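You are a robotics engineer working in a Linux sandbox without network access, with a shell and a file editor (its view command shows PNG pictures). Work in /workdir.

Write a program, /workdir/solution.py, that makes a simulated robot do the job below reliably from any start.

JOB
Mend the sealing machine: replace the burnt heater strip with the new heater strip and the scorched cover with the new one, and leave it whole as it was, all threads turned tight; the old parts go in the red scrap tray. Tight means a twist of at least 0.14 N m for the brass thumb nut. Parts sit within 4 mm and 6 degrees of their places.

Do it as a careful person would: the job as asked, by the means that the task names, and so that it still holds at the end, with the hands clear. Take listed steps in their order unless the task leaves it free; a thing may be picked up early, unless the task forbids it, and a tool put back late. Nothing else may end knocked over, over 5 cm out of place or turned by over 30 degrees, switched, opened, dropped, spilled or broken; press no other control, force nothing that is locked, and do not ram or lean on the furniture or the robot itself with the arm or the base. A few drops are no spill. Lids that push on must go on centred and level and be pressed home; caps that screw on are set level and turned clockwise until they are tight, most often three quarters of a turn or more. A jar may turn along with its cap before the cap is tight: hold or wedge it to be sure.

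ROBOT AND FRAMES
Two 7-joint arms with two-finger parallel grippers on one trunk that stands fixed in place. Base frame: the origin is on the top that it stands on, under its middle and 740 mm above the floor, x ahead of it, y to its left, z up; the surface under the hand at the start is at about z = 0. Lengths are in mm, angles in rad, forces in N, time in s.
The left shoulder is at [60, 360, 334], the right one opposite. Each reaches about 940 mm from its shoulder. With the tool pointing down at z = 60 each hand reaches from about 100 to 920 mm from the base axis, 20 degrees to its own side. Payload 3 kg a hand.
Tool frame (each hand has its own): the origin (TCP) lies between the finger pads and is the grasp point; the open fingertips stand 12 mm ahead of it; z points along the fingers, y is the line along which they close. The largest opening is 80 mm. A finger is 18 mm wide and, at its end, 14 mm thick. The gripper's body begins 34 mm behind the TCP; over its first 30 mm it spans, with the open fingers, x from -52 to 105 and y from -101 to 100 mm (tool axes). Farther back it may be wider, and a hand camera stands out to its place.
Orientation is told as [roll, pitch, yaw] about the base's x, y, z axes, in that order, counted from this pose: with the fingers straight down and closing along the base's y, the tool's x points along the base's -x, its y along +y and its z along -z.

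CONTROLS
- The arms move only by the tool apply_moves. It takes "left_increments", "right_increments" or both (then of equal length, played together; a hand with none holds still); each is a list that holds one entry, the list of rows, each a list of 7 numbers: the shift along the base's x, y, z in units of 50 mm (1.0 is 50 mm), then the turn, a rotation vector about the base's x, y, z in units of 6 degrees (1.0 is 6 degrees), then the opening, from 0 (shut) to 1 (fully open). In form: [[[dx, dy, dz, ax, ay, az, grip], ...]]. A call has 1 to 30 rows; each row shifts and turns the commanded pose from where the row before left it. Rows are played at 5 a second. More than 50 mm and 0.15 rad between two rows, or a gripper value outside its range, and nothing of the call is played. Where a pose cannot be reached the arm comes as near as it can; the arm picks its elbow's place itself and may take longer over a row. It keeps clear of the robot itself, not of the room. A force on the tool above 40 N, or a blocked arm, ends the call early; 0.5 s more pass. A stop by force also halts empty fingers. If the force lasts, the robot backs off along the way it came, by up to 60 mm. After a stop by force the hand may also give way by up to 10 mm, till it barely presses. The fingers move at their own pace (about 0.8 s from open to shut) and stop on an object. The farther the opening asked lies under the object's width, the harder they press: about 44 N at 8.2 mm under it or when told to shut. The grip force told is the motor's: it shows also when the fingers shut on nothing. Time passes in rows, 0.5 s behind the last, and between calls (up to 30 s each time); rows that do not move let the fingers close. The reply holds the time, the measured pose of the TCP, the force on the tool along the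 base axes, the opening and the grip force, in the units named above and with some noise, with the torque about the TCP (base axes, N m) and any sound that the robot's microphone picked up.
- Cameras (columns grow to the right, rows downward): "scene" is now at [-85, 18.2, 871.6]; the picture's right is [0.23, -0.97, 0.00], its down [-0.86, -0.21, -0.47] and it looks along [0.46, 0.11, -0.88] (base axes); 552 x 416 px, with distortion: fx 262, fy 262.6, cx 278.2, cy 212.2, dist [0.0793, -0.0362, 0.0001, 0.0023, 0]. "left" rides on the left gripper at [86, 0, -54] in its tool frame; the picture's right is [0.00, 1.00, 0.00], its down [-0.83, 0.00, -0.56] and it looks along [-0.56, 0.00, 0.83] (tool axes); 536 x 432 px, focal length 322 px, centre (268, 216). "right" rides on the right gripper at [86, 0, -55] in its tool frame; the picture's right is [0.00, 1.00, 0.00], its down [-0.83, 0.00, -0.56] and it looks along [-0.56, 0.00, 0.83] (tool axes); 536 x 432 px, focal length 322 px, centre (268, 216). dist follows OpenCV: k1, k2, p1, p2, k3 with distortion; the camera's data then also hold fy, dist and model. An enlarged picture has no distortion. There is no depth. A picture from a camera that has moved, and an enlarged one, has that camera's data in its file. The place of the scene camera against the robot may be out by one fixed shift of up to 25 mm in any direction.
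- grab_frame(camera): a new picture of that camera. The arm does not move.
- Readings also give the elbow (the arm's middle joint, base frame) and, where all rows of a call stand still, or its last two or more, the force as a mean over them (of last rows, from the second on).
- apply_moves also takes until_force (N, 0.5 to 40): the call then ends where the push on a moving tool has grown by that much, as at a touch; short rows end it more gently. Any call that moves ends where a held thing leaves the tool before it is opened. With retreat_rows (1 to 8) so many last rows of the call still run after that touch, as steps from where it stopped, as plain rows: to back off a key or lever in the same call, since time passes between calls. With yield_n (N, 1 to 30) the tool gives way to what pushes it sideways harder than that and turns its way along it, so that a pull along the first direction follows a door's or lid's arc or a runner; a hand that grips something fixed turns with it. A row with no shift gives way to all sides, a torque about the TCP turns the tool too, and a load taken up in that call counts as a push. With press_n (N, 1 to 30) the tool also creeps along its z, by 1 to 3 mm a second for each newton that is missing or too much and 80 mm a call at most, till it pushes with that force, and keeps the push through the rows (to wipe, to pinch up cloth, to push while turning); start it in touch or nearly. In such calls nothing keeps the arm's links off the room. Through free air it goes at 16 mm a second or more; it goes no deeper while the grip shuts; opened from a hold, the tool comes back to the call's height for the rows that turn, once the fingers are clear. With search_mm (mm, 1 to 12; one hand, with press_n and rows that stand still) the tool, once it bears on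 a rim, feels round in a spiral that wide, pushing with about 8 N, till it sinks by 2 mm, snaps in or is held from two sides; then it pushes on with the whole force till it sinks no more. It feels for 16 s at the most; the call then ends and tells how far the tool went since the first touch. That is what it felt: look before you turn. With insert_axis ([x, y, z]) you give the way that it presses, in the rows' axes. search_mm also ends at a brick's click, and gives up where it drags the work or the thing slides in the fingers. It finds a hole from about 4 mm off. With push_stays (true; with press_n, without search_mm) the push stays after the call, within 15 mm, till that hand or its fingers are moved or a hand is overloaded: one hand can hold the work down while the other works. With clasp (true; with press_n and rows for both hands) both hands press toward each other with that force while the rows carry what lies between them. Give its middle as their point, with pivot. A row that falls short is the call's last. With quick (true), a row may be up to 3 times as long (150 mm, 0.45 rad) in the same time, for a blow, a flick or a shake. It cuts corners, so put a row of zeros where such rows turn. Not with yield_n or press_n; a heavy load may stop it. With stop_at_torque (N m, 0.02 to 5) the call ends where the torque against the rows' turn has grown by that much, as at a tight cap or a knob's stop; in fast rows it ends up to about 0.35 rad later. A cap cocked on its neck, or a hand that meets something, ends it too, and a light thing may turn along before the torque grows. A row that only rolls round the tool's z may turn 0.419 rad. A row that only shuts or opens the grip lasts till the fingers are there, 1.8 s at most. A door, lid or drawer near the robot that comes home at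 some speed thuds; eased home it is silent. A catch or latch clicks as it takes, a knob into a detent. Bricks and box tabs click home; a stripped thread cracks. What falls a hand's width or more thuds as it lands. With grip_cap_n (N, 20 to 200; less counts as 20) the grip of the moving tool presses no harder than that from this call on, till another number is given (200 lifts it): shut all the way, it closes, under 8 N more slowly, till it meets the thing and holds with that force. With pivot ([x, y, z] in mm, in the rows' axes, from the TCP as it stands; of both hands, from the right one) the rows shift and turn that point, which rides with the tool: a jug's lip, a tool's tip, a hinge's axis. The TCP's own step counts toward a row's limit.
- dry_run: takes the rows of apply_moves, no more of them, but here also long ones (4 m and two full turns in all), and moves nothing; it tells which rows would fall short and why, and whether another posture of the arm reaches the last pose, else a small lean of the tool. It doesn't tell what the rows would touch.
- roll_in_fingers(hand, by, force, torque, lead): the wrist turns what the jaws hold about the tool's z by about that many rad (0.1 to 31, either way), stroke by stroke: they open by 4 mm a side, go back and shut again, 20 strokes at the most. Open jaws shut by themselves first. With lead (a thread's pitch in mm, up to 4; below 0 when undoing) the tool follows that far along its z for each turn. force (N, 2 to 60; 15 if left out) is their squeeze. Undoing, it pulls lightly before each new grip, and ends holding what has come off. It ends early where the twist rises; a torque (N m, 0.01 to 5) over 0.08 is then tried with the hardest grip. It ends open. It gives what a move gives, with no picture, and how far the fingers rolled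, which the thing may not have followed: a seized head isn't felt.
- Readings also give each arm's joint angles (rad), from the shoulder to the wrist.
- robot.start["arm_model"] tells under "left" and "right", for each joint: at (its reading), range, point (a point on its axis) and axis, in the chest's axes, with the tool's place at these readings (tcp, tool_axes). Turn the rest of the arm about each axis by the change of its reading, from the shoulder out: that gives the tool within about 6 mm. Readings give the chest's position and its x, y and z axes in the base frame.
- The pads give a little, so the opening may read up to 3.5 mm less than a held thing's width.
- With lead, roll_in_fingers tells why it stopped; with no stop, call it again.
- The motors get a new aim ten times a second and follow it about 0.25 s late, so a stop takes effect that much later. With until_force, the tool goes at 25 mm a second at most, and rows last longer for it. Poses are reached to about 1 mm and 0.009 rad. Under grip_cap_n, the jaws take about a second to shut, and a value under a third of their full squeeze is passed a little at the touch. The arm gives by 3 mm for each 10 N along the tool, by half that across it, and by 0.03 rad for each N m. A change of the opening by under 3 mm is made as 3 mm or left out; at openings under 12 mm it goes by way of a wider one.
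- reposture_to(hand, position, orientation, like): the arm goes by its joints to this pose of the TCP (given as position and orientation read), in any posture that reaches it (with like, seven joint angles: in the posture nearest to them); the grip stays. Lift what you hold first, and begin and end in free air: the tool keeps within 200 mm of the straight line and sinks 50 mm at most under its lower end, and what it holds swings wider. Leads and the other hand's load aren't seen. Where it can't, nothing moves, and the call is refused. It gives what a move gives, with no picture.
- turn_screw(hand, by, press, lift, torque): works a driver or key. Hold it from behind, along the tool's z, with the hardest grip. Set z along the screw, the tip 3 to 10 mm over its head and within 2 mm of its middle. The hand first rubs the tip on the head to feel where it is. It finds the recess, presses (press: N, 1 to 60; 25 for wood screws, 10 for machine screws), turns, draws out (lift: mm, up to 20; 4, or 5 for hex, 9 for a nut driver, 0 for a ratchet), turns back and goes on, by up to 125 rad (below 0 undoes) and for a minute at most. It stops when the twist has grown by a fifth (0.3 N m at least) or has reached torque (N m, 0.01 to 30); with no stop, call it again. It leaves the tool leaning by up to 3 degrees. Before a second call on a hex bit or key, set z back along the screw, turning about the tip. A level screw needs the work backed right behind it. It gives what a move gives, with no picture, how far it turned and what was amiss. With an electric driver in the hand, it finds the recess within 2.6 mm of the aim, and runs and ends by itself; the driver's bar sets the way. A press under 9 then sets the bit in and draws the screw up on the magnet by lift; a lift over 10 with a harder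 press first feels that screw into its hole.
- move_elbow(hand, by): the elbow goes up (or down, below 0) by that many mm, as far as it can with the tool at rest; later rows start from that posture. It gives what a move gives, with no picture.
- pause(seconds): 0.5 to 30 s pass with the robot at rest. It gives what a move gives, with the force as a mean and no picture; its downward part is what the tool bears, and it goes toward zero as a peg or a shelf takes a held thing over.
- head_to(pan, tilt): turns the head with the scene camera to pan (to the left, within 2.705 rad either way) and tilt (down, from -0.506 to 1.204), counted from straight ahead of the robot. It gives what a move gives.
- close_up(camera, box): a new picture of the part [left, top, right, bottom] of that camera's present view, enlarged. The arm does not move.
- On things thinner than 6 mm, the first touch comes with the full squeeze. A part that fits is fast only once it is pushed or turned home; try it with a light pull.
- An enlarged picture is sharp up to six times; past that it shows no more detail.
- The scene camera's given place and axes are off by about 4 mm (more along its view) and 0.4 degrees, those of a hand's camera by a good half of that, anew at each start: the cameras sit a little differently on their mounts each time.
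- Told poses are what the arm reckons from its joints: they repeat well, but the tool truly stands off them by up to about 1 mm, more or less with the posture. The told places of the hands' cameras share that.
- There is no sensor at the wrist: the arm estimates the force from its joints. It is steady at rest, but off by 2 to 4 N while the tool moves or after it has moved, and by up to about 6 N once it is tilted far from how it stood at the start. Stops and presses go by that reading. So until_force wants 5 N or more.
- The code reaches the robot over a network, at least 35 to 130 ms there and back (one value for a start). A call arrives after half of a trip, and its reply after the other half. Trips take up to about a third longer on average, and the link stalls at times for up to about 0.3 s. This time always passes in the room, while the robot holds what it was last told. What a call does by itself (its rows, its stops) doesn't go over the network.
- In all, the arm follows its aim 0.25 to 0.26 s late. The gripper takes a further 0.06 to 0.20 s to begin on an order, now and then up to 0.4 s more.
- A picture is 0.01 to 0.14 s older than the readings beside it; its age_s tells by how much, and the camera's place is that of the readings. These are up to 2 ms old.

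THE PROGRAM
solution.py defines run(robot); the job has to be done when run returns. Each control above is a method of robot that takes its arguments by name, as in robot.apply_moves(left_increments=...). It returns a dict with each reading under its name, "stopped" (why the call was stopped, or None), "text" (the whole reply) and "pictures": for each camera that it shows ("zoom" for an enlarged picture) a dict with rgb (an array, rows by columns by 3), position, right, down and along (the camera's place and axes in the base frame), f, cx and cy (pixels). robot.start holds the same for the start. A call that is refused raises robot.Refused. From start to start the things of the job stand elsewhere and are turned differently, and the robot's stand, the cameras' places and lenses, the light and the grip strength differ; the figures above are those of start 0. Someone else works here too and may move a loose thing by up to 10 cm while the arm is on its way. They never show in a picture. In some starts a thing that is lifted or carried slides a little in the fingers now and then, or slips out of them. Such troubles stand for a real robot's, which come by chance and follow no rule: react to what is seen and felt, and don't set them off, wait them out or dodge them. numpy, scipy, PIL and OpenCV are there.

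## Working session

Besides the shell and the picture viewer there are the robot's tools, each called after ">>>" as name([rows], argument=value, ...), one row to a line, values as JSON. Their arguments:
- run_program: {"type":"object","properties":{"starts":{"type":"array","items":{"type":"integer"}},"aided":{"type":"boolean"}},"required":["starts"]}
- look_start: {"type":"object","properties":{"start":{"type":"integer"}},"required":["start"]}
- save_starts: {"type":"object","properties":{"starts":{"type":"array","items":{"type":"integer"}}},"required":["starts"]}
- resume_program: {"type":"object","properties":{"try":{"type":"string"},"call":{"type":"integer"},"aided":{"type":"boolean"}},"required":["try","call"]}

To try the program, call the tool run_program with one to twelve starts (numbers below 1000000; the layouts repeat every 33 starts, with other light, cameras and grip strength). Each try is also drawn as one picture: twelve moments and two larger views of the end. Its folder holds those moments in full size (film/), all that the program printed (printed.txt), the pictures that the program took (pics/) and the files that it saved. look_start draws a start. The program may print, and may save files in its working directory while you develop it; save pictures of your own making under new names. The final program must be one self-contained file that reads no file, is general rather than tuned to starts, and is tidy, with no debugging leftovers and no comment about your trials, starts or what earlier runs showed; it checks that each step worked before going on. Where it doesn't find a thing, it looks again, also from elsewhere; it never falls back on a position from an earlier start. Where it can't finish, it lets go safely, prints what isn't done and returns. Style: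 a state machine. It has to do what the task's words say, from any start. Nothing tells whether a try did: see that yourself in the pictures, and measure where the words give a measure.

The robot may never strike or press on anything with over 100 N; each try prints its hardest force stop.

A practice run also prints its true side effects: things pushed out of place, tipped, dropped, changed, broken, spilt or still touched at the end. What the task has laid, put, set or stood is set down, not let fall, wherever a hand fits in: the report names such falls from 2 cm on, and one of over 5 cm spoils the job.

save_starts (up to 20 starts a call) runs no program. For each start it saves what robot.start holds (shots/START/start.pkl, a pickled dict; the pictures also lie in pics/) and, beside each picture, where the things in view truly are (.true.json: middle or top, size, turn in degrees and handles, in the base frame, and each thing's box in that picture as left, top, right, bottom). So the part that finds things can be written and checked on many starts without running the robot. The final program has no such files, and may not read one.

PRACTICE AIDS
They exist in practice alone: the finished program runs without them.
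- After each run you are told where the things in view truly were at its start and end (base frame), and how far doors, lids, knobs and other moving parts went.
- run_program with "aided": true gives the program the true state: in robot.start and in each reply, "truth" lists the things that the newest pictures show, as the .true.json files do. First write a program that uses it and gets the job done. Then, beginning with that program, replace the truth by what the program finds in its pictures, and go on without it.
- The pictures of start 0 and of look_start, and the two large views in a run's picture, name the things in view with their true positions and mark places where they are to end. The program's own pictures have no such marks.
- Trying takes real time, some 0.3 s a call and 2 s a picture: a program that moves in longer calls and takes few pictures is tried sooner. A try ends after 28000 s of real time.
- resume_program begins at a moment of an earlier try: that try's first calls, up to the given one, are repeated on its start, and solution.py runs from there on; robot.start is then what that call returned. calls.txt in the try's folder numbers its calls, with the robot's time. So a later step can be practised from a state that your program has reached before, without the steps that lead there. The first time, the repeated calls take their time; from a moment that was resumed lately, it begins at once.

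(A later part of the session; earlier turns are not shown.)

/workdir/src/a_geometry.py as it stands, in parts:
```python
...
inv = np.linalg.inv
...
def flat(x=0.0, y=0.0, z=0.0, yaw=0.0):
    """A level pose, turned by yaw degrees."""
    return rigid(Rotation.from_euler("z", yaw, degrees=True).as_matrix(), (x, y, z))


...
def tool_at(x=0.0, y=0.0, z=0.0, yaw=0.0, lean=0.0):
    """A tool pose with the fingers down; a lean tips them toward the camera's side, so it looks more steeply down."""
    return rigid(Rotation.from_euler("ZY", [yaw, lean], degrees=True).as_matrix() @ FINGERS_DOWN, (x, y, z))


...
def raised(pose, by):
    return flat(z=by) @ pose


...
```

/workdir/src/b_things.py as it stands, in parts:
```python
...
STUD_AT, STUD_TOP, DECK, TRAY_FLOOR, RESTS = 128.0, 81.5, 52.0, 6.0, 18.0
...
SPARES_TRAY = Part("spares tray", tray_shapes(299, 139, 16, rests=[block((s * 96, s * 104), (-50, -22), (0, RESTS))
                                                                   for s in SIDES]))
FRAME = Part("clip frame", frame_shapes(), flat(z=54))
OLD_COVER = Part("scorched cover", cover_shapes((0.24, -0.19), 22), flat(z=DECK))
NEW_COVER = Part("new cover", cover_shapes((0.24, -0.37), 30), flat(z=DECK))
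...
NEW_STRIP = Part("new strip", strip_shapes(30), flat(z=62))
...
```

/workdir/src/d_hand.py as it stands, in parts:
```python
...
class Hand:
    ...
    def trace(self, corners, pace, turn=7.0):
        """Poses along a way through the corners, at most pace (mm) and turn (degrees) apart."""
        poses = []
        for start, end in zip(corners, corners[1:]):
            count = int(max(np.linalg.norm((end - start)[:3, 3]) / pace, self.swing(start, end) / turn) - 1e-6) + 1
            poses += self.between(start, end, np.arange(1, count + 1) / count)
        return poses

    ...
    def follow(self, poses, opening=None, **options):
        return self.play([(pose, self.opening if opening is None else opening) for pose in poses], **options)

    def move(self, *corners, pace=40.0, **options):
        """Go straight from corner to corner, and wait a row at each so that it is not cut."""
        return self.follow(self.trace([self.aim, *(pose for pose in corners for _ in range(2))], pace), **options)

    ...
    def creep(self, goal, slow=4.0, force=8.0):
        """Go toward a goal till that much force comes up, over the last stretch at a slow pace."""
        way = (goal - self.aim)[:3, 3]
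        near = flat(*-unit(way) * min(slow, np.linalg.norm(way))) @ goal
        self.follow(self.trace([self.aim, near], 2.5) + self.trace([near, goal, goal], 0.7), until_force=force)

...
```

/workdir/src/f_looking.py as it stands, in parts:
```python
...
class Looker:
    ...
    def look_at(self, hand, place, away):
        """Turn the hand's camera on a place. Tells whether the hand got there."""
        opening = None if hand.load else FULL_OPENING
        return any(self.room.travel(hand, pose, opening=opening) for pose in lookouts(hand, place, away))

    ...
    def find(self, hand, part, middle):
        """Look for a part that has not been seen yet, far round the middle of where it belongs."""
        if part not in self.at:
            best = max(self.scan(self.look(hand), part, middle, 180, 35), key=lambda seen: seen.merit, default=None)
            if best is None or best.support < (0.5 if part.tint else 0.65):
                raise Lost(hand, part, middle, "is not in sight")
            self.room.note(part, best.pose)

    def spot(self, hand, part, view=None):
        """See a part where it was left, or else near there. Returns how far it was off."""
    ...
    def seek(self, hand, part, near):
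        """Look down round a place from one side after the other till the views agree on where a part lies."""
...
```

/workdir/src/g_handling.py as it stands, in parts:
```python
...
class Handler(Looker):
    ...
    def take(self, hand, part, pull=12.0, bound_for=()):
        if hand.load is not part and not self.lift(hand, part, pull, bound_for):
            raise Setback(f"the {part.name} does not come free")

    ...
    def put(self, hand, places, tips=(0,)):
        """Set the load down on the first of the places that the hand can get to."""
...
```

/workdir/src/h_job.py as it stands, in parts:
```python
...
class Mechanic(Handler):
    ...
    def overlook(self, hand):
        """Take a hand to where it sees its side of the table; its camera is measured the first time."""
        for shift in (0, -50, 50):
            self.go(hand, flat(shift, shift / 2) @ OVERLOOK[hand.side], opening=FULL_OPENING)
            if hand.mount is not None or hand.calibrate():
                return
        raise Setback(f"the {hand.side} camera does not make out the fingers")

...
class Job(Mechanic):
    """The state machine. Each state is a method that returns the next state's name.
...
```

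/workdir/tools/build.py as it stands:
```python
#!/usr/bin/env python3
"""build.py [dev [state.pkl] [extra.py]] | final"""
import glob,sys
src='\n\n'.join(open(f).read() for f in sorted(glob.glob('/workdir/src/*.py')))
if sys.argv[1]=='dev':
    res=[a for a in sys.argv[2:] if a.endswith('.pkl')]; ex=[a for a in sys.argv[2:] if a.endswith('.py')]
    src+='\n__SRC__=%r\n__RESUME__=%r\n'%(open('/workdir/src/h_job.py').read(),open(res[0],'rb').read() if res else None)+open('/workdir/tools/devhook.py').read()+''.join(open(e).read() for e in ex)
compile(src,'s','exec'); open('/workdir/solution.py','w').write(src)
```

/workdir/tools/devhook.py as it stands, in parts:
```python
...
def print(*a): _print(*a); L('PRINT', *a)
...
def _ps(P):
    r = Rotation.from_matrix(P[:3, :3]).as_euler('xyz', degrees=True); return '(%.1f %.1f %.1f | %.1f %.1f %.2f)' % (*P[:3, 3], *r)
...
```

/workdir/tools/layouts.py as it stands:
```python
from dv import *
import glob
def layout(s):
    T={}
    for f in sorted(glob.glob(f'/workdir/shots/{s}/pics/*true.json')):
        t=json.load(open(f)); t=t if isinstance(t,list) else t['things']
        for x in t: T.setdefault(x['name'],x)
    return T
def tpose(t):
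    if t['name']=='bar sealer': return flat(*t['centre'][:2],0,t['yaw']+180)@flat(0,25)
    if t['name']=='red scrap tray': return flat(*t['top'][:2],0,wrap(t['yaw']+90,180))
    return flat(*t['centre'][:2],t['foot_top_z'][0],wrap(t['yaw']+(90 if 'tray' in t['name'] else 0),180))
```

```bash
cd /workdir && cat src/h_job.py; cat tools/devhook.py; cat build.py; cat tools/x_drop.py 2>/dev/null || cat x_drop.py
```

```text
# ------------------------------------------------------------------------------------------------------------ the job

RUNNING_GRIP, STROKE_OPENING = 15.2, 29.0
TIGHT_TWIST = 0.14
OVERLOOK = {"left": tool_at(330, 460, 320, 0, 30), "right": tool_at(230, 40, 355, 0, 20)}
ASIDE = {"left": tool_at(520, 440, 420), "right": tool_at(400, -250, 350)}
# The left arm's joints for work, and with its shoulder turned away so that the right hand gets at the left nut.
LEFT_AT_WORK = (-0.25, -0.3, 0.1, 2.17, 0.0, 1.27, -0.2)
LEFT_TUCKED_AWAY = (1.0, -0.57, -0.97, 2.14, -0.47, 1.37, 0.2)
# Shifts along and across the finger pads, tried in turn where a part does not go onto its seat.
AIMS_OFF = ((0, 0), (0, 0), (1.4, 0), (-1.4, 0), (0, 1.2), (0, -1.2), (2.8, 0), (-2.8, 0))


class Mechanic(Handler):
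    """What is done to the sealer's parts."""

    def overlook(self, hand):
        """Take a hand to where it sees its side of the table; its camera is measured the first time."""
        for shift in (0, -50, 50):
            self.go(hand, flat(shift, shift / 2) @ OVERLOOK[hand.side], opening=FULL_OPENING)
            if hand.mount is not None or hand.calibrate():
                return
        raise Setback(f"the {hand.side} camera does not make out the fingers")

    def tuck_left_away(self):
        self.go(self.left, ASIDE["left"], opening=FULL_OPENING)
        self.left.take_posture(LEFT_TUCKED_AWAY)

    def bring_left_in(self):
        if distance(self.right.aim, ASIDE["right"]) > 20:
            self.go(self.right, ASIDE["right"])
        if distance(self.left.aim, ASIDE["left"]) < 20:
            self.left.take_posture(LEFT_AT_WORK)

    def free_places(self):
        """Places on the table for the frame, the best first: roomy, and neither near the arm's foot nor the wall."""
        edge = min(-TABLE_RIGHT[0], self.at[SEALER][1, 3] - TABLE_RIGHT[1])
        places = [flat(x, y, 0, yaw) for x in range(370, 551, 30) for y in range(-480, -99, 15) for yaw in (0, 90)]
        outline = skin([block(both(102), both(48), (0, 24))], 12)
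        room = gaps(outline, places, [([TRAY.bulk], self.at[TRAY]), *self.room.bounds(), *self.room.things()])
        room = np.minimum(room, [moved(place, FRAME.bulk.corners)[:, 1].min() - edge for place in places])
        awkward = [abs(place[0, 3] - 460) / 6 + heading(place) / 6 - place[1, 3] / 30 for place in places]
        return [places[i] for i in np.argsort(awkward - np.minimum(room, 35))[:12] if room[i] > 5]

    def tray_places(self, part):
        """Places in the scrap tray with room for a part and the fingers: the cover on the left, the strip on the right.

        Those a little above the floor come last; they are for where the hand would meet the sealer.
        """
        rows = (25, 33, 15, -33) if part is OLD_COVER else (-32, -38, -24, -16, 20, 30, 38)
        play, beside = 143 - part.length / 2, part.hold.opening / 2 + 14
        outline = skin([block(both(part.length / 2), both(beside), (0, 5))])
        for rise, turn, y, x in itertools.product((0, 9), (0, 180), rows, (0, 0.5, -0.5, 1, -1)):
            place = self.at[TRAY] @ flat(x * play, y, TRAY_FLOOR + rise, turn)
            if gaps(outline, [place], self.room.things())[0] > 1:
                yield place

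    def look_into_tray(self):
        """See where the scrap tray stands, and what should lie in it."""
        hand, inside = self.right, [part for part in SCRAP if self.room.in_tray(part)]
        if not self.look_at(hand, self.at[TRAY] @ flat(-25), 310):
            raise Setback("the right hand does not get over the scrap tray")
        view = self.look(hand)
        for part in (TRAY, *inside):
            self.spot(hand, part, view)

    def scrap(self, part):
        hand = self.right
        if hand.load:
            self.look_into_tray()
        if not self.room.in_tray(part):
            self.take(hand, part)
            self.put(hand, self.tray_places(part))
            self.at[part] = level(self.at[part], TRAY_FLOOR)
        self.look_into_tray()
        if not self.room.in_tray(part):
            raise Setback(f"the {part.name} is not in the tray")

    def seat_for(self, hand, part):
        """A part's seat, turned so that the hand that brings it has its camera toward its own arm."""
        return self.room.seat(part) @ flat(yaw=180 if hand is self.left else 0)

    def fit_on(self, hand, part, above, slack):
        """Carry a part to its seat on the sealer, and lower it till it bears there."""
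        beside = flat(*self.at[SEALER][:2, 1] * 25, above + 22)
        for aim_off in AIMS_OFF:
            goal = self.seat_for(hand, part) @ inv(hand.held)
            self.go(hand, beside @ goal, then=[goal])
            hand.raise_elbow()
            if self.spot(hand, SEALER) > 8:
                continue
            place = self.seat_for(hand, part) @ flat(*aim_off)
            hand.move(beside @ place @ inv(hand.held))
            if self.lower_onto(hand, place, above) < slack:
                self.let_go(hand, place)
                return
            hand.move(raised(hand.aim, above + 10), pace=4)
        raise Setback(f"the {part.name} does not go onto its seat")

    def put_on(self, hand, part, above, slack):
        if not self.room.seated(part):
            self.take(hand, part, bound_for=[self.seat_for(hand, part)])
            self.fit_on(hand, part, above, slack)
            self.spot(hand, part)
        if not self.room.seated(part):
            raise Setback(f"the {part.name} does not lie on its seat")

    def over_stud(self, nut):
        """Bring the right hand over a nut's stud. Returns the yaws between which it can roll there."""
        hand, seat = self.right, self.room.seat(nut)
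        toward_left_arm = self.left.bearing(seat) + 180
        middle = toward_left_arm if nut is LEFT_NUT else heading(seat) - 20
        low, high = (tool_at(*seat[:2, 3], seat[2, 3] + above, middle) for above in (nut.hold.height, 46))
        self.go(hand, high, then=[low], opening=None if hand.load else nut.hold.opening)
        hand.raise_elbow()
        free = [min(hand.reaches([pose @ flat(yaw=-side * yaw) for yaw in range(0, 101, 5)]) for pose in (low, high))
                for side in SIDES]
        ends = [middle + side * (5 * count - 15) for side, count in zip(SIDES, free)]
        if ends[1] - ends[0] < 30:
            raise Setback(f"there is no room to turn the {nut.name}")
        return ends

    def sight_stud(self, nut, ends):
        """Look at a nut's end of the sealer from two sides, to know just where the stud is and the nut, if it is on."""
        hand, views, close_ups = self.right, [], []
        middle, half = np.mean(ends), min(np.ptp(ends) / 2, 40)
        for yaw in (middle - half, middle + half):
            hand.move(tool_at(*hand.aim[:3, 3], yaw))
            views.append(self.look(hand))
            if not hand.load:
                u, v = views[-1].pixels(moved(self.room.seat(nut), (0, 0, 9)))
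                close_ups.append(self.look(hand, [int(u - 80), int(v - 64), int(u + 80), int(v + 65)]))
        sealer = self.match(views, SEALER, self.at[SEALER])
        if sealer.support < 0.5:
            raise Lost(hand, SEALER, self.at[SEALER], "is not seen where it was left")
        self.room.note(SEALER, sealer.pose)
        if close_ups:
            seen = max((fit(close_ups, nut.solids, raised(self.room.seat(nut), rise), (1, 1, 0, 0, 0, 0),
                            loose=(0, 0, 0.7, 0, 0, 0)) for rise in np.linspace(0, THREAD_LENGTH, 5)),
                       key=lambda seen: seen.support)
            if seen.support < 0.4:
                raise Lost(hand, nut, self.at[nut], "is not seen on its stud")
            self.at[nut] = seen.pose

    def get_round(self, nut):
        """Bring the open fingers round a nut on its stud. Returns the degrees that they can roll there."""
        hand = self.right
        ends = self.over_stud(nut)
        self.sight_stud(nut, ends)
        grasp = tool_at(*moved(self.at[nut], (0, 0, nut.hold.height)), np.mean(ends))
        hand.settle(raised(grasp, 22), [(0, 0, 0)], 0.3)
        hand.creep(raised(hand.aim, -22), 0)
        if hand.pose[2, 3] - grasp[2, 3] > 2.5:
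            raise Setback(f"the fingers do not get round the {nut.name}")
        return np.ptp(ends)

    def gap_under(self, nut):
        return self.at[nut][2, 3] - self.room.seat(nut)[2, 3]

    def spin(self, nut, turns, sweep_, grip=RUNNING_GRIP):
        """Turn a nut on (or off, below 0) in strokes of sweep_ degrees about the hand's present yaw."""
        hand = self.right
        strokes = int(np.ceil(360 * abs(turns) / sweep_))
        stroke = 360 * turns / strokes
        hand.play(hand.rolled(-stroke / 2, STROKE_OPENING))
        for _ in range(strokes):
            start, forth, gap = hand.aim, hand.rolled(stroke, grip), self.gap_under(nut)
            rise = np.clip(gap - THREAD_PITCH * stroke / 360, 0, THREAD_LENGTH) - gap
            back = [pose for pose, _ in reversed(forth)] + [start, raised(start, rise)]
            if hand.play([(start, grip), *forth, forth[-1], *((pose, STROKE_OPENING) for pose in back)]):
                hand.grip(STROKE_OPENING)
                raise Setback(f"the hand was stopped while turning the {nut.name}")
            self.at[nut] = raised(self.at[nut], rise)
        hand.play(hand.rolled(stroke / 2, STROKE_OPENING))

    def unscrew(self, nut):
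        hand, sweep_ = self.right, self.get_round(nut)
        for turns in (max((THREAD_LENGTH - self.gap_under(nut)) / THREAD_PITCH + 0.25, 0.5), 1.0, 1.0, 2.0):
            self.spin(nut, -0.5, sweep_, grip=0)
            self.spin(nut, -turns, sweep_)
            start = hand.aim
            if not self.close_on(hand, nut):
                raise Setback(f"the {nut.name} is not between the fingers")
            if not hand.feel(14, 1.0, 8):
                hand.move(raised(hand.aim, 14))
                return
            hand.grip_nothing(STROKE_OPENING)
            self.at[nut] = start @ hand.held
            hand.move(start)
        raise Setback(f"the {nut.name} does not come off")

    def park(self, nut):
        """Stand a nut out of the way. One that lay on its side is tipped so far that it falls onto its face."""
        hand, twins = self.right, [self.at[other] for other in NUTS if other in self.at]
        rests = [rest for rest in self.room.nut_rests() if all(distance(rest, twin) > 42 for twin in twins)]
        places = [rest @ flat(yaw=yaw) for rest in rests + self.free_places()[:1] for yaw in (0, 90, 180, -90)]
        self.put(hand, places, (0,) if nut.round else (-65, -55, 55))
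        nut.assume(STANDING_NUT)
        self.spot(hand, nut)

    def nut_off(self, nut):
        if self.room.seated(nut):
            self.unscrew(nut)
        if not self.room.parked(nut):
            self.take(self.right, nut)
            self.park(nut)

    def nut_on(self, nut):
        """Set a nut on its stud and run it down."""
        hand = self.right
        self.take(hand, nut)
        if not nut.round or tilt(pitched(180) @ hand.held) > 8:
            self.park(nut)
            self.take(hand, nut)
        for aim_off in AIMS_OFF:
            ends = self.over_stud(nut)
            self.sight_stud(nut, ends)
            place = flat(*moved(self.room.seat(nut), (0, 0, THREAD_LENGTH)), np.mean(ends)) @ flat(*aim_off)
            if self.lower_onto(hand, place, 13, 0.25) < 2.5:
                hand.grip_nothing(STROKE_OPENING)
                self.at[nut] = place
                hand.move(tool_at(*hand.aim[:2, 3], place[2, 3] + nut.hold.height + 0.5, np.mean(ends)))
                self.spin(nut, THREAD_LENGTH / THREAD_PITCH + 0.25, np.ptp(ends))
                hand.move(raised(hand.aim, 30), pace=10)
                return
            hand.move(raised(hand.aim, 18), pace=4)
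        raise Setback(f"the {nut.name} does not go onto its stud")

    def bears_twist(self, sweep_):
        """Turn the nut on in the hardest grip. It is tight once its corners force the fingers apart under twist.

        The stroke ends there, since past a corner the squeeze would turn it back.
        """
        hand, middle = self.right, self.right.aim
        hand.play(hand.rolled(-sweep_ / 2, STROKE_OPENING))
        slack, widths, twist, tight = hand.twist(), [], 0.0, False
        hand.grip(0)
        while not tight and len(widths) < sweep_ // 4:
            hand.play(hand.rolled(4, 0) * 2)
            widths.append(hand.read("width"))
            twist = max(twist, hand.read("torque")[2] - slack)
            tight = twist > TIGHT_TWIST and widths[-1] > min(widths) + 0.5
        hand.grip(STROKE_OPENING)
        hand.move(middle)
        return tight

    def tighten(self, nut):
        """Turn a nut on till it is seen down on the strip and felt tight. Tells whether it got so."""
        for _ in range(4):
            sweep_, gap = self.get_round(nut), self.gap_under(nut)
            tight = gap < 1.5 and self.bears_twist(min(sweep_, 80))
            if not tight:
                self.spin(nut, max(gap / THREAD_PITCH, 0) + 0.5, sweep_)
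            self.right.move(raised(self.right.aim, 30), pace=10)
            if tight:
                return True
        return False

    def press_frame(self):
        """Press on the frame's rails, harder and harder. Tells whether it was heard to click home."""
        hand, rails = self.right, self.room.seat(FRAME) @ tool_at(0, 0, 20)
        self.go(hand, raised(rails, 25), then=[raised(rails, 2)], opening=29)
        hand.settle(raised(rails, 10), [(0, 0, 0)], 0.6, 3)
        hand.feel(-14)
        hand.heard = ""
        for force in (12, 19, 24, 29):
            if "snap" not in hand.heard:
                hand.follow([hand.aim] * 8, press_n=force)
        hand.follow([hand.aim] * 6, press_n=2)
        hand.move(raised(hand.aim, 70), pace=10)
        hand.aim = hand.pose
        return "snap" in hand.heard


class Job(Mechanic):
    """The state machine. Each state is a method that returns the next state's name.

    A state that meets a setback begins anew, and skips what is already done. Where a thing has been lost, the state
    retrieve comes between.
    """

    def __init__(self, robot):
        super().__init__(robot)
        self.state, self.interrupted, self.loss = "find_sealer", None, None

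    def find_sealer(self):
        for hand in (self.right, self.left):
            hand.move(raised(hand.aim, max(350 - hand.aim[2, 3], 0)), opening=FULL_OPENING)
        self.overlook(self.right)
        self.find(self.right, WHOLE_SEALER, flat(250, 100, 0, 90))
        self.at[SEALER] = self.at.pop(WHOLE_SEALER)
        for part in AS_FOUND:
            self.at[part] = self.room.seat(part)
        return "find_leaflet"

    def find_leaflet(self):
        sealer, views = self.at[SEALER], [self.look(self.right)]
        self.go(self.right, tool_at(*sealer[:2, 3] + (0, 20), 380))
        views.append(self.look(self.right))
        seen = max((fit(views, LEAFLET, sealer @ flat(x, y), (22, 14, 0, 0, 0, 9), self.room.things())
                    for x in (-20, 20, 60) for y in range(-370, -210, 25)), key=lambda seen: seen.merit)
        sure = seen.support > 0.7 and seen.spread[:2].max() < 3
        self.room.leaflet = ([LEAFLET_ROOM], seen.pose) if sure else ([BEHIND_SEALER], sealer)
        return "find_tray"

    def find_tray(self):
        beside = flat(*self.at[SEALER][:2, 3] + (30, -290))
        self.look_at(self.right, beside, 400)
        self.find(self.right, TRAY, beside)
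        self.tuck_left_away()
        return "frame_off"

    def frame_off(self):
        if FRAME not in self.at or self.at[FRAME][2, 3] > 0:
            self.take(self.right, FRAME, pull=32)
            self.put(self.right, self.free_places())
            self.spot(self.right, FRAME)
        return "old_cover_out"

    def old_cover_out(self):
        self.scrap(OLD_COVER)
        return "right_nut_off"

    def right_nut_off(self):
        self.nut_off(RIGHT_NUT)
        return "left_nut_off"

    def left_nut_off(self):
        self.nut_off(LEFT_NUT)
        return "old_strip_out"

    def old_strip_out(self):
        self.scrap(OLD_STRIP)
        return "find_spares"

    def find_spares(self):
        self.bring_left_in()
        self.overlook(self.left)
        self.find(self.left, NEW_STRIP, flat(300, 420, RESTS))
        self.find(self.left, NEW_COVER, flat(300, 480, TRAY_FLOOR))
        return "new_strip_on"

    def new_strip_on(self):
        self.put_on(self.left, NEW_STRIP, 23, 2.5)
        self.tuck_left_away()
        return "left_nut_on"

    def left_nut_on(self):
        if not self.room.seated(LEFT_NUT):
            self.nut_on(LEFT_NUT)
        return "left_nut_tight"

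    def left_nut_tight(self):
        if self.tighten(LEFT_NUT):
            return "right_nut_on"
        self.unscrew(LEFT_NUT)
        return "left_nut_on"

    def right_nut_on(self):
        if not self.room.seated(RIGHT_NUT):
            self.nut_on(RIGHT_NUT)
        return "right_nut_tight"

    def right_nut_tight(self):
        if self.tighten(RIGHT_NUT):
            return "new_cover_on"
        self.unscrew(RIGHT_NUT)
        return "right_nut_on"

    def new_cover_on(self):
        self.bring_left_in()
        self.put_on(self.left, NEW_COVER, 19, 2.5)
        self.tuck_left_away()
        return "frame_on"

    def frame_on(self):
        self.put_on(self.right, FRAME, 20, 3.5)
        return "frame_home"

    def frame_home(self):
        if self.press_frame() or not self.lift(self.right, FRAME, pull=7):
            return "inspect"
        return "frame_on"

    def inspect(self):
        hand = self.right
        self.look_into_tray()
        for part in SCRAP:
            if not self.room.in_tray(part):
                self.scrap(part)
        self.look_at(hand, self.at[SEALER] @ flat(0, 30, DECK), 260)
        view = self.look(hand)
        for part in (SEALER, FRAME):
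            self.spot(hand, part, view)
        return "hands_clear" if self.room.seated(FRAME) else "frame_on"

    def hands_clear(self):
        self.go(self.right, ASIDE["right"], opening=FULL_OPENING)
        return "done"

    def retrieve(self):
        hand = self.loss.hand
        hand.move(raised(hand.aim, max(min(50, 200 - hand.aim[2, 3]), 0)), pace=10)
        self.seek(hand, self.loss.part, self.loss.near)
        return self.interrupted

    def give_up(self):
        """Set down what is held, lift the hands away, and tell what is left to do."""
        for hand in (self.left, self.right):
            try:
                if hand.load:
                    hand.creep(raised(hand.aim, -hand.aim[2, 3]), 10)
                    self.let_go(hand)
                hand.move(raised(hand.aim, max(200 - hand.aim[2, 3], 0)), pace=15, until_force=15)
            except (Setback, hand.robot.Refused) as trouble:
                print(f"While letting go: {trouble}.")
        stuck = self.interrupted if self.state == "retrieve" else self.state
        print("Not done:", ", ".join(step.replace("_", " ") for step in STEPS[STEPS.index(stuck):]))

    def work(self):
        visits = Counter()
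        while self.state != "done":
            visits[self.state] += 1
            if visits[self.state] > MOST_VISITS:
                return self.give_up()
            try:
                self.state = getattr(self, self.state)()
                if self.interrupted == self.state:
                    visits["retrieve"] = 0
            except Lost as loss:
                print(f"{self.state}: {loss}.")
                if self.state != "retrieve":
                    self.interrupted = self.state
                self.state, self.loss = "retrieve", loss
            except (Setback, self.left.robot.Refused) as trouble:
                print(f"{self.state}: {trouble}.")
        print("The sealer is mended.")


STEPS = ("find_sealer", "find_leaflet", "find_tray", "frame_off", "old_cover_out", "right_nut_off", "left_nut_off", "old_strip_out",
         "find_spares", "new_strip_on", "left_nut_on", "left_nut_tight", "right_nut_on", "right_nut_tight",
         "new_cover_on", "frame_on", "frame_home", "inspect", "hands_clear")
MOST_VISITS = 6


def run(robot):
    Job(robot).work()


# ---------------------------------------------------------------- dev only
import json, pickle, time, traceback, os
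np.set_printoptions(suppress=True, precision=2, linewidth=250)
_log = open('log.txt', 'w'); _print = print
def L(*a): _print(*a, file=_log); _log.flush()
def print(*a): _print(*a); L('PRINT', *a)
_G = dict(t=0, calls=0, truth=[], pic=0, job=None)
def _ps(P):
    r = Rotation.from_matrix(P[:3, :3]).as_euler('xyz', degrees=True); return '(%.1f %.1f %.1f | %.1f %.1f %.2f)' % (*P[:3, 3], *r)
class _Proxy:
    def __init__(s, r): s.r = r; s.start = r.start; s.Refused = r.Refused
    def __getattr__(s, n):
        def f(**kw):
            _G['calls'] += 1
            try: rep = getattr(s.r, n)(**kw)
            except s.r.Refused as e: L('  REFUSED', n, e); raise
            _G['t'] = rep.get('time_s', _G['t'])
            if 'truth' in rep and rep.get('pictures'): _G['truth'] = rep['truth']
            if n == 'dry_run':
                if 'every' not in rep['text']: L('  dry', rep['text'][:170].replace('\n', ' '))
            elif n not in ('grab_frame', 'close_up'):
                h = kw.get('hand') or ('left' if 'left_increments' in kw else 'right')
                o = {k: v for k, v in kw.items() if 'increments' not in k and k not in ('hand', 'position', 'orientation', 'like')}
                x = {k[:25]: v for k, v in rep.items() if k in ('heard',) or 'reach' in k}
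                R = Rotation.from_euler('xyz', rep[h + '_orientation']).as_euler('ZYX', degrees=True)
                L('  #%d %.1f %s %s n%d' % (_G['calls'], _G['t'], h[0].upper(), n[:5], len(kw.get(h + '_increments', [[]])[0])), rep[h + '_position'], R.round(1), 'F', rep[h + '_contact_force'], 'Tz', rep[h + '_torque'][2], 'w', rep[h + '_width'], 'q', np.array(rep[h + '_joint angles']).round(1)[[0, 2, 6]], o or '', (rep['stopped'] or '')[:90], x or '')
            return rep
        return f
_NAMES = {'whole sealer': 'bar sealer', 'sealer': 'bar sealer', 'scrap tray': 'red scrap tray', 'burnt strip': 'burnt heater strip', 'new strip': 'new heater strip', 'left nut': 'brass thumb nut', 'right nut': 'brass thumb nut'}
def _terr(part, pose):
    T = [t for t in _G['truth'] if t['name'] == _NAMES.get(part.name, part.name)]
    if not T: return ''
    t = min(T, key=lambda t: np.linalg.norm(np.array(t.get('centre', t.get('top'))[:2]) - pose[:2, 3]))
    if part in (SEALER, WHOLE_SEALER): P = flat(*t['centre'][:2], 0, t['yaw'] + 180) @ flat(0, 25)
    elif part is TRAY: P = flat(*t.get('centre', t.get('top'))[:2], 0, t['yaw'] + 90)
    else: P = flat(*t['centre'][:2], t['foot_top_z'][0], t['yaw'])
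    return 'truth err %s %.2f tilt %s' % ((pose - P)[:3, 3].round(1), wrap(heading(pose) - heading(P), 180), t.get('tilt'))
_fit = fit
_ALL = [WHOLE_SEALER, SEALER, TRAY, FRAME, OLD_COVER, NEW_COVER, OLD_STRIP, NEW_STRIP, *NUTS]
def fit(views, solids, pose, spans=LYING, others=(), loose=None):
    r = _fit(views, solids, pose, spans, others, loose)
    if _G.get('quiet'): return r
    part = next((p for p in _ALL if p.solids is solids), None)
    L('    fit', part.name if part else '-', 'pic', [getattr(v, 'n', -1) for v in views], 'd', _ps(inv(pose) @ r.pose), 's%.2f n%d' % (r.support, 100*r.merit), 'sp', r.spread[:3], _terr(part, r.pose) if part else '')
    with open('fits.pkl', 'ab') as f: pickle.dump(dict(part=part.name if part else None, pics=[getattr(v, 'n', -1) for v in views], screens=[[([s.corners for s in so], p) for so, p in v.screens] for v in views], prior=pose, pose=r.pose, spans=spans, loose=loose, support=r.support, at={p.name: q for p, q in _G['job'].at.items()}), f)
    return r
_view = Hand.view
def _v(self, box=None):
    v = _view(self, box); _G['pic'] += 1; v.n = _G['pic']
    cv2.imwrite('v%03d.png' % v.n, v.rgb[:, :, ::-1].astype(np.uint8))
    with open('views.pkl', 'ab') as f: pickle.dump(dict(n=v.n, camera=v.camera, f=v.f, cx=v.middle[0] + .5, cy=v.middle[1] + .5, white=v.white, tool=self.pose, width=self.read('width'), load=self.load and self.load.name, held=self.held, truth=_G['truth']), f)
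    return v
Hand.view = _v
def _wrap(cls, name):
    g = getattr(cls, name)
    def f(self, *a, **k):
        d = ' '.join(x.name if isinstance(x, Part) else x.side if isinstance(x, Hand) else '' for x in a); t = time.process_time()
        if name in _STATES:
            L('== STATE', name, 'call', _G['calls'], 't', _G['t'])
            pickle.dump(dict(at={p.name: q for p, q in self.at.items()}, leaflet=([x.corners for x in self.room.leaflet[0]], self.room.leaflet[1]), lying=[n.name for n in NUTS if not n.round], interrupted=self.interrupted,
                loss=self.loss and (self.loss.hand.side, self.loss.part.name, self.loss.near),
                hands={h.side: dict(aim=h.aim, opening=h.opening, mount=h.mount, white=h.white, load=h.load and h.load.name, held=h.held) for h in (self.left, self.right)}, state=name, call=_G['calls']), open('state_%s_%d.pkl' % (name, _G['calls']), 'wb'))
        if name == 'seek': _G['quiet'] = True
        try: r = g(self, *a, **k)
        finally:
            if name == 'seek': _G['quiet'] = False
        if name == 'seek': L('SOUGHT', a[1].name, 'lying' if a[1].shape is LYING_NUT else '', _ps(self.at[a[1]]), _terr(a[1], self.at[a[1]]))
        if name not in _STATES: L('  <', name, d, '->', _ps(r) if isinstance(r, np.ndarray) and r.shape == (4, 4) else np.round(r, 2) if isinstance(r, float) or name == 'over_stud' else ('z%d %s' % (max(c[2, 3] for c in r), _ps(r[-1])) if name == 'route' and r else r), '[%.1fs]' % (time.process_time() - t))
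        return r
    setattr(cls, name, f)
_STATES = [*STEPS, 'retrieve']
for _n in _STATES: _wrap(Job, _n)
for _c, _ns in ((Looker, 'spot seek'), (Handler, 'hover close_in close_on lower_onto'), (Mechanic, 'over_stud sight_stud bears_twist gap_under_'), (Room, 'route'), (Hand, 'twist')):
    for _n in _ns.split():
        if hasattr(_c, _n): _wrap(_c, _n)
def run(robot):
    robot = _Proxy(robot); job = _G['job'] = Job(robot)
    if __RESUME__:
        S = pickle.loads(__RESUME__); N = {p.name: p for p in _ALL}; job.state, job.interrupted = S['state'], S['interrupted']; _G['calls'] = S['call']
        job.at.update({N[p]: q for p, q in S['at'].items()}); job.room.leaflet = [Solid(c) for c in S['leaflet'][0]], S['leaflet'][1]
        for n in S['lying']: N[n].assume(LYING_NUT)
        if S['loss']: job.loss = Lost(getattr(job, S['loss'][0]), N[S['loss'][1]], S['loss'][2], '')
        for h in (job.left, job.right): vars(h).update(S['hands'][h.side]); h.load = N.get(h.load)
    try: job.work()
    except Exception: print(traceback.format_exc()[-700:])
    L('END t', _G['t'], 'calls', _G['calls'], 'cpu', time.process_time()); _print('t', _G['t'])
_ch = Looker.check_hold
def _c(self, hand, view):
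    b = hand.held; _ch(self, hand, view); d = inv(b) @ hand.held; a = np.degrees(Rotation.from_matrix(d[:3, :3]).magnitude())
    if np.linalg.norm(d[:3, 3]) > 2 or a > 1.5: L('HOLD', hand.load.name, 'pic', view.n, _ps(d), _terr(hand.load, hand.pose @ hand.held).replace('truth err', 'TE'))
Looker.check_hold = _c
_follow = Hand.follow; _G['dropped'] = set(); _G['rng'] = None
_CARRY = 'frame_off old_cover_out right_nut_off left_nut_off old_strip_out new_strip_on left_nut_on right_nut_on new_cover_on frame_on'.split()
def _fo(self, poses, opening=None, **o):
    job = _G['job']
    if _G['rng'] is None:
        _G['rng'] = np.random.default_rng(int(abs(job.right.aim[0, 3]) * 1000 + abs(job.left.aim[1, 3]) * 77) + __SEED__); _G['which'] = __WHICH__(_G['rng']); L('WHICH', _G['which'])
    if self.load and job.state not in _G['dropped'] and not o and len(poses) > 6 and distance(poses[0], poses[-1]) > 40 and job.state in _G['which']:
        _G['dropped'].add(job.state); k = int(_G['rng'].uniform(0.15, 1) * (len(poses) - 2)); g = self.opening
        L('DROP', self.load.name, _ps(poses[k] @ self.held))
        self.play([(p, g) for p in poses[:k]] + [(p, self.load.hold.width + 9) for p in poses[k:k + 2]]); self.grip(0); self.grip(0)
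        return _follow(self, poses[k + 2:], opening, **o)
    return _follow(self, poses, opening, **o)
Hand.follow = _fo
_ret = Job.retrieve
def _r(self):
    try: r = _ret(self); _G['fails'] = 0; return r
    except Setback:
        _G['fails'] = _G.get('fails', 0) + 1
        if _G['fails'] > 1: raise SystemError('gave up seeking')
        raise
Job.retrieve = _r
__SEED__ = 1
__WHICH__ = lambda rng: _CARRY[rng.integers(0, 7):]cat: build.py: No such file or directory
```

```bash
cd /workdir && ls; ls tools; cat tools/build.py; cat tools/t_plan.py; cat tools/t_way.py
```

```text
bak
pics
runs
shots
solution.py
src
start0
tools
an.py
build.py
bundle.py
cal.pkl
cal2.pkl
col.py
devhook.py
drops.py
dv.py
e1.py
e10.py
e11.py
e12.py
e13.py
e14.py
e15.py
e16.py
e2.py
e3.py
e4.py
e5.py
e6.py
e7.py
e8.py
e9.py
edges.py
fing.py
fing2.py
geo1.py
geo2.py
geo3.py
geo4.py
layouts.py
lg.sh
lib.py
meas.py
mk.sh
model0.py
mont.py
off.py
ortho.py
refit.py
routes.py
sh.py
short.py
show.py
sub.py
t1.py
t_cache.py
t_hold.py
t_l.py
t_plan.py
t_reach.py
t_sd.py
t_search.py
t_seek.py
t_sf.py
t_show.py
t_sp.py
t_spot.py
t_sv.py
t_way.py
tab.py
x_drop.py
x_leaf.py
#!/usr/bin/env python3
"""build.py [dev [state.pkl] [extra.py]] | final"""
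import glob,sys
src='\n\n'.join(open(f).read() for f in sorted(glob.glob('/workdir/src/*.py')))
if sys.argv[1]=='dev':
    res=[a for a in sys.argv[2:] if a.endswith('.pkl')]; ex=[a for a in sys.argv[2:] if a.endswith('.py')]
    src+='\n__SRC__=%r\n__RESUME__=%r\n'%(open('/workdir/src/h_job.py').read(),open(res[0],'rb').read() if res else None)+open('/workdir/tools/devhook.py').read()+''.join(open(e).read() for e in ex)
compile(src,'s','exec'); open('/workdir/solution.py','w').write(src)
# offline: planning over all layouts with a robot that always reaches
import os; os.environ['PARTS']='abcdefgh'
from layouts import *
import time,sys
class Fake:
    Refused=ValueError
    def __init__(s): s.start={f'{h}_{k}':v for h in('left','right') for k,v in dict(position=[400,400 if h=='left' else -200,350],orientation=[0,0,0],width=80).items()}
    def dry_run(s,**k): return {'text':'ok'}
def job_at(s):
    T=layout(s); j=Job(Fake()); j.at[SEALER]=tpose(T['bar sealer']); j.at[TRAY]=tpose(T['red scrap tray'])
    for p in AS_FOUND: j.at[p]=j.room.seat(p)
    t=T['sealer leaflet']; j.room.leaflet=[LEAFLET_ROOM],flat(*t['centre'][:2],0,t['yaw']+180)
    for h in (j.left,j.right): h.mount=rigid(np.array([[0,1,0],[-.83,0,-.56],[-.56,0,.83]]).T,(86,0,-54))
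    return j,T
def one(s):
    j,T=job_at(s); out=[]; cpu=[0]
    def way(h,goal,then=()):
        t=time.process_time(); w=j.room.route(h,goal,then); cpu.append(time.process_time()-t)
        if w: h.aim=goal
        return w
    def take(h,part,b=0):
        t=time.process_time(); G=list(itertools.islice(j.grasps(h,part,[j.seat_for(h,part)] if b else []),14)); cpu.append(time.process_time()-t)
        for k,(pose,g) in enumerate(G):
            if way(h,backed(pose@g,HIGH_HOVER),[pose@g]): break
        else: out.append('NOGRASP '+part.name); raise StopIteration
        d=(np.round(-g[0,3]-part.hold.along),np.round(g[2,3]-part.hold.height,1),np.round(np.degrees(np.arctan2(-g[0,2],-g[2,2]))-part.hold.lean),k)
        if any(d): out.append('%s%s'%(part.name,tuple(map(int,d))))
        j.at.pop(part); h.load,h.held=part,inv(g); h.aim=raised(pose@g,34); h.readings[h.side+'_width']=part.hold.width
    def done(h,place,w):
        z=max(p[2,3] for p in w); z>150 and out.append('%s:z%d'%(h.load.kind,z)); j.at[h.load]=place; h.load=None; h.aim=raised(h.aim,50)
    def put(h,places):
        for k,place in enumerate(places):
            goal=j.landing(h,place,0)@inv(h.held); w=way(h,raised(goal,30+h.load.length/14),[goal])
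            if w:
                if k: out.append('place#%d'%k)
                return done(h,place,w)
        out.append('NOPLACE '+h.load.name); raise StopIteration
    def fit_on(h,part,above):
        turn=flat(yaw=180 if h is j.left else 0); goal=j.room.seat(part)@turn@inv(h.held)
        w=way(h,flat(*j.at[SEALER][:2,1]*25)@raised(goal,above+22),[goal])
        if not w: out.append('NOFIT %s slack %d'%(part.name,elbow_slack(h,goal))); raise StopIteration
        done(h,j.room.seat(part),w)
    def stud(nut):
        seat=j.room.seat(nut); middle=j.left.bearing(seat)+180 if nut is LEFT_NUT else heading(seat)-20
        low,high=(tool_at(*seat[:2,3],seat[2,3]+a,middle) for a in(14,46)); w=way(j.right,high,[low])
        if not w: out.append('NOSTUD '+nut.name); raise StopIteration
        return w,low
    R,Lh=j.right,j.left
    def look(h,place,away):
        for k,p in enumerate(lookouts(h,place,away)):
            if way(h,p):
                if k: out.append('look#%d'%k)
                return
        out.append('NOLOOK')
    try:
        R.aim=OVERLOOK['right']; look(R,flat(*j.at[SEALER][:2,3]+(30,-290)),400)
        take(R,FRAME); put(R,j.free_places()); take(R,OLD_COVER); put(R,j.tray_places(OLD_COVER)); look(R,j.at[TRAY]@flat(-25),310)
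        for k,nut in enumerate(NUTS):
            w,low=stud(nut); j.at.pop(nut); R.load,R.held=nut,inv(tool_at(0,0,14)); R.aim=raised(low,33); R.readings['right_width']=20; put(R,[j.room.nut_rests()[k]])
        take(R,OLD_STRIP); put(R,j.tray_places(OLD_STRIP))
        if not way(R,ASIDE['right']): out.append('NOASIDE')
        Lh.aim=ASIDE['left']
        if not way(Lh,OVERLOOK['left']): out.append('NOOVERLOOK')
        j.at[NEW_COVER]=tpose(T['new cover']); j.at[NEW_STRIP]=tpose(T['new heater strip']) if 'new heater strip' in T else j.at[NEW_COVER]@flat(0,-62,12)
        take(Lh,NEW_STRIP,1); fit_on(Lh,NEW_STRIP,23)
        if not way(Lh,ASIDE['left']): out.append('NOASIDE')
        for nut in NUTS[::-1]:
            take(R,nut); w,low=stud(nut); done(R,j.room.seat(nut),w)
        take(Lh,NEW_COVER,1); fit_on(Lh,NEW_COVER,19); take(R,FRAME,1); fit_on(R,FRAME,20)
        rails=j.room.seat(FRAME)@tool_at(0,0,20)
        if not way(R,raised(rails,25),[raised(rails,2)]): out.append('NOPRESS')
        look(R,j.at[SEALER]@flat(0,30,DECK),260)
    except StopIteration: pass
    return '%2d %s'%(s,' '.join(out))
if __name__=='__main__':
    from multiprocessing import Pool
    for r in Pool(os.cpu_count()).imap(one,[int(a) for a in sys.argv[1:]] or range(33)): print(r,flush=True)
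from off import *
for run in sys.argv[1:]:
    r=Run(run); n=[k for k,v in r.V.items() if v['load']=='new strip'][0]; v=r.V[n]; f=r.fits(n)[0]; room=r.room(f)
    S=pickle.load(open(glob.glob(r.d+'/state_new_strip_on_*.pkl')[0],'rb')); room.leaflet=[Solid(c) for c in S['leaflet'][0]],S['leaflet'][1]
    h=Hand.__new__(Hand); h.side='left'; h.sign=1; h.shoulder=np.array([60,360,334.]); h.aim=v['tool']; h.load=NEW_STRIP; h.held=v['held']; h.readings={'left_width':13.2}
    goal=room.seat(NEW_STRIP)@flat(yaw=180)@inv(h.held); goal=flat(*room.at[SEALER][:2,1]*25,45)@goal
    way=room.ways(h,goal)[0]
    print(run,'leaflet',S['leaflet'][1][:3,3].round())
    for p in h.trace([*way[:2], *way[1:-1], *way[-2:], goal], 40):
        e=moved(p@h.held,[(-136,0,0),(136,0,0)]); print(p[:3,3].round(),'yaw',round(h.wrist_yaw(p)),'short',e[0].round(),'long',e[1].round(),'slack',elbow_slack(h,p).round())
```

```bash
cd /workdir && cat > tools/x_fric.py <<'E'

def _drag(self, part, force, shift, yaw=0):
    hand = self.hand; top = part.solids[0].corners[:, 2].max()
    for turn in (90, -90):
        press = self.at[part] @ tool_at(0, 0, top + 12, turn)
        if self.can_go(raised(press, 40), then=[press], opening=45): break
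    self.spot(part); a = self.at[part]
    hand.creep(raised(press, -top), 12, 6)
    goal = a @ flat(0, shift, 0, yaw) @ inv(a) @ hand.aim
    r = hand.follow(hand.trace([hand.aim, hand.aim, hand.aim, goal, goal], 4, 2), press_n=force)
    hand.follow([hand.aim] * 4, press_n=2)
    hand.move(raised(hand.aim, 40), pace=10); hand.aim = hand.pose
    self.at[part] = a @ flat(0, shift, 0, yaw)
    self.look_at(self.at[part], 330)
    try: self.spot(part)
    except Lost: self.seek(part, a)
    print('DRAG', part.name, force, shift, yaw, r, _ps(inv(a) @ self.at[part]))
def _exp(self):
    self.take(OLD_COVER); self.lay_down()
    _drag(self, OLD_COVER, 7, 30); _drag(self, OLD_COVER, 12, -30, 15); _drag(self, FRAME, 7, -30, 10)
    self.overlook(self.left); self.find(NEW_STRIP, flat(300, 420, RESTS)); self.find(NEW_COVER, flat(300, 480, TRAY_FLOOR))
    self.at[SPARES_TRAY] = self.at[NEW_STRIP] @ inv(SPARE_RESTS[NEW_STRIP])
    self.take(NEW_STRIP); self.put([self.at[SPARES_TRAY] @ flat(80, 150), self.at[SPARES_TRAY] @ flat(120, 140)]); self.spot(NEW_STRIP)
    _drag(self, NEW_STRIP, 7, -25); _drag(self, NEW_STRIP, 4, 25, 10)
    return 'done'
Job.old_cover_out = _exp
E
tools/build.py dev tools/x_fric.py
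```

```text
(no output)
```

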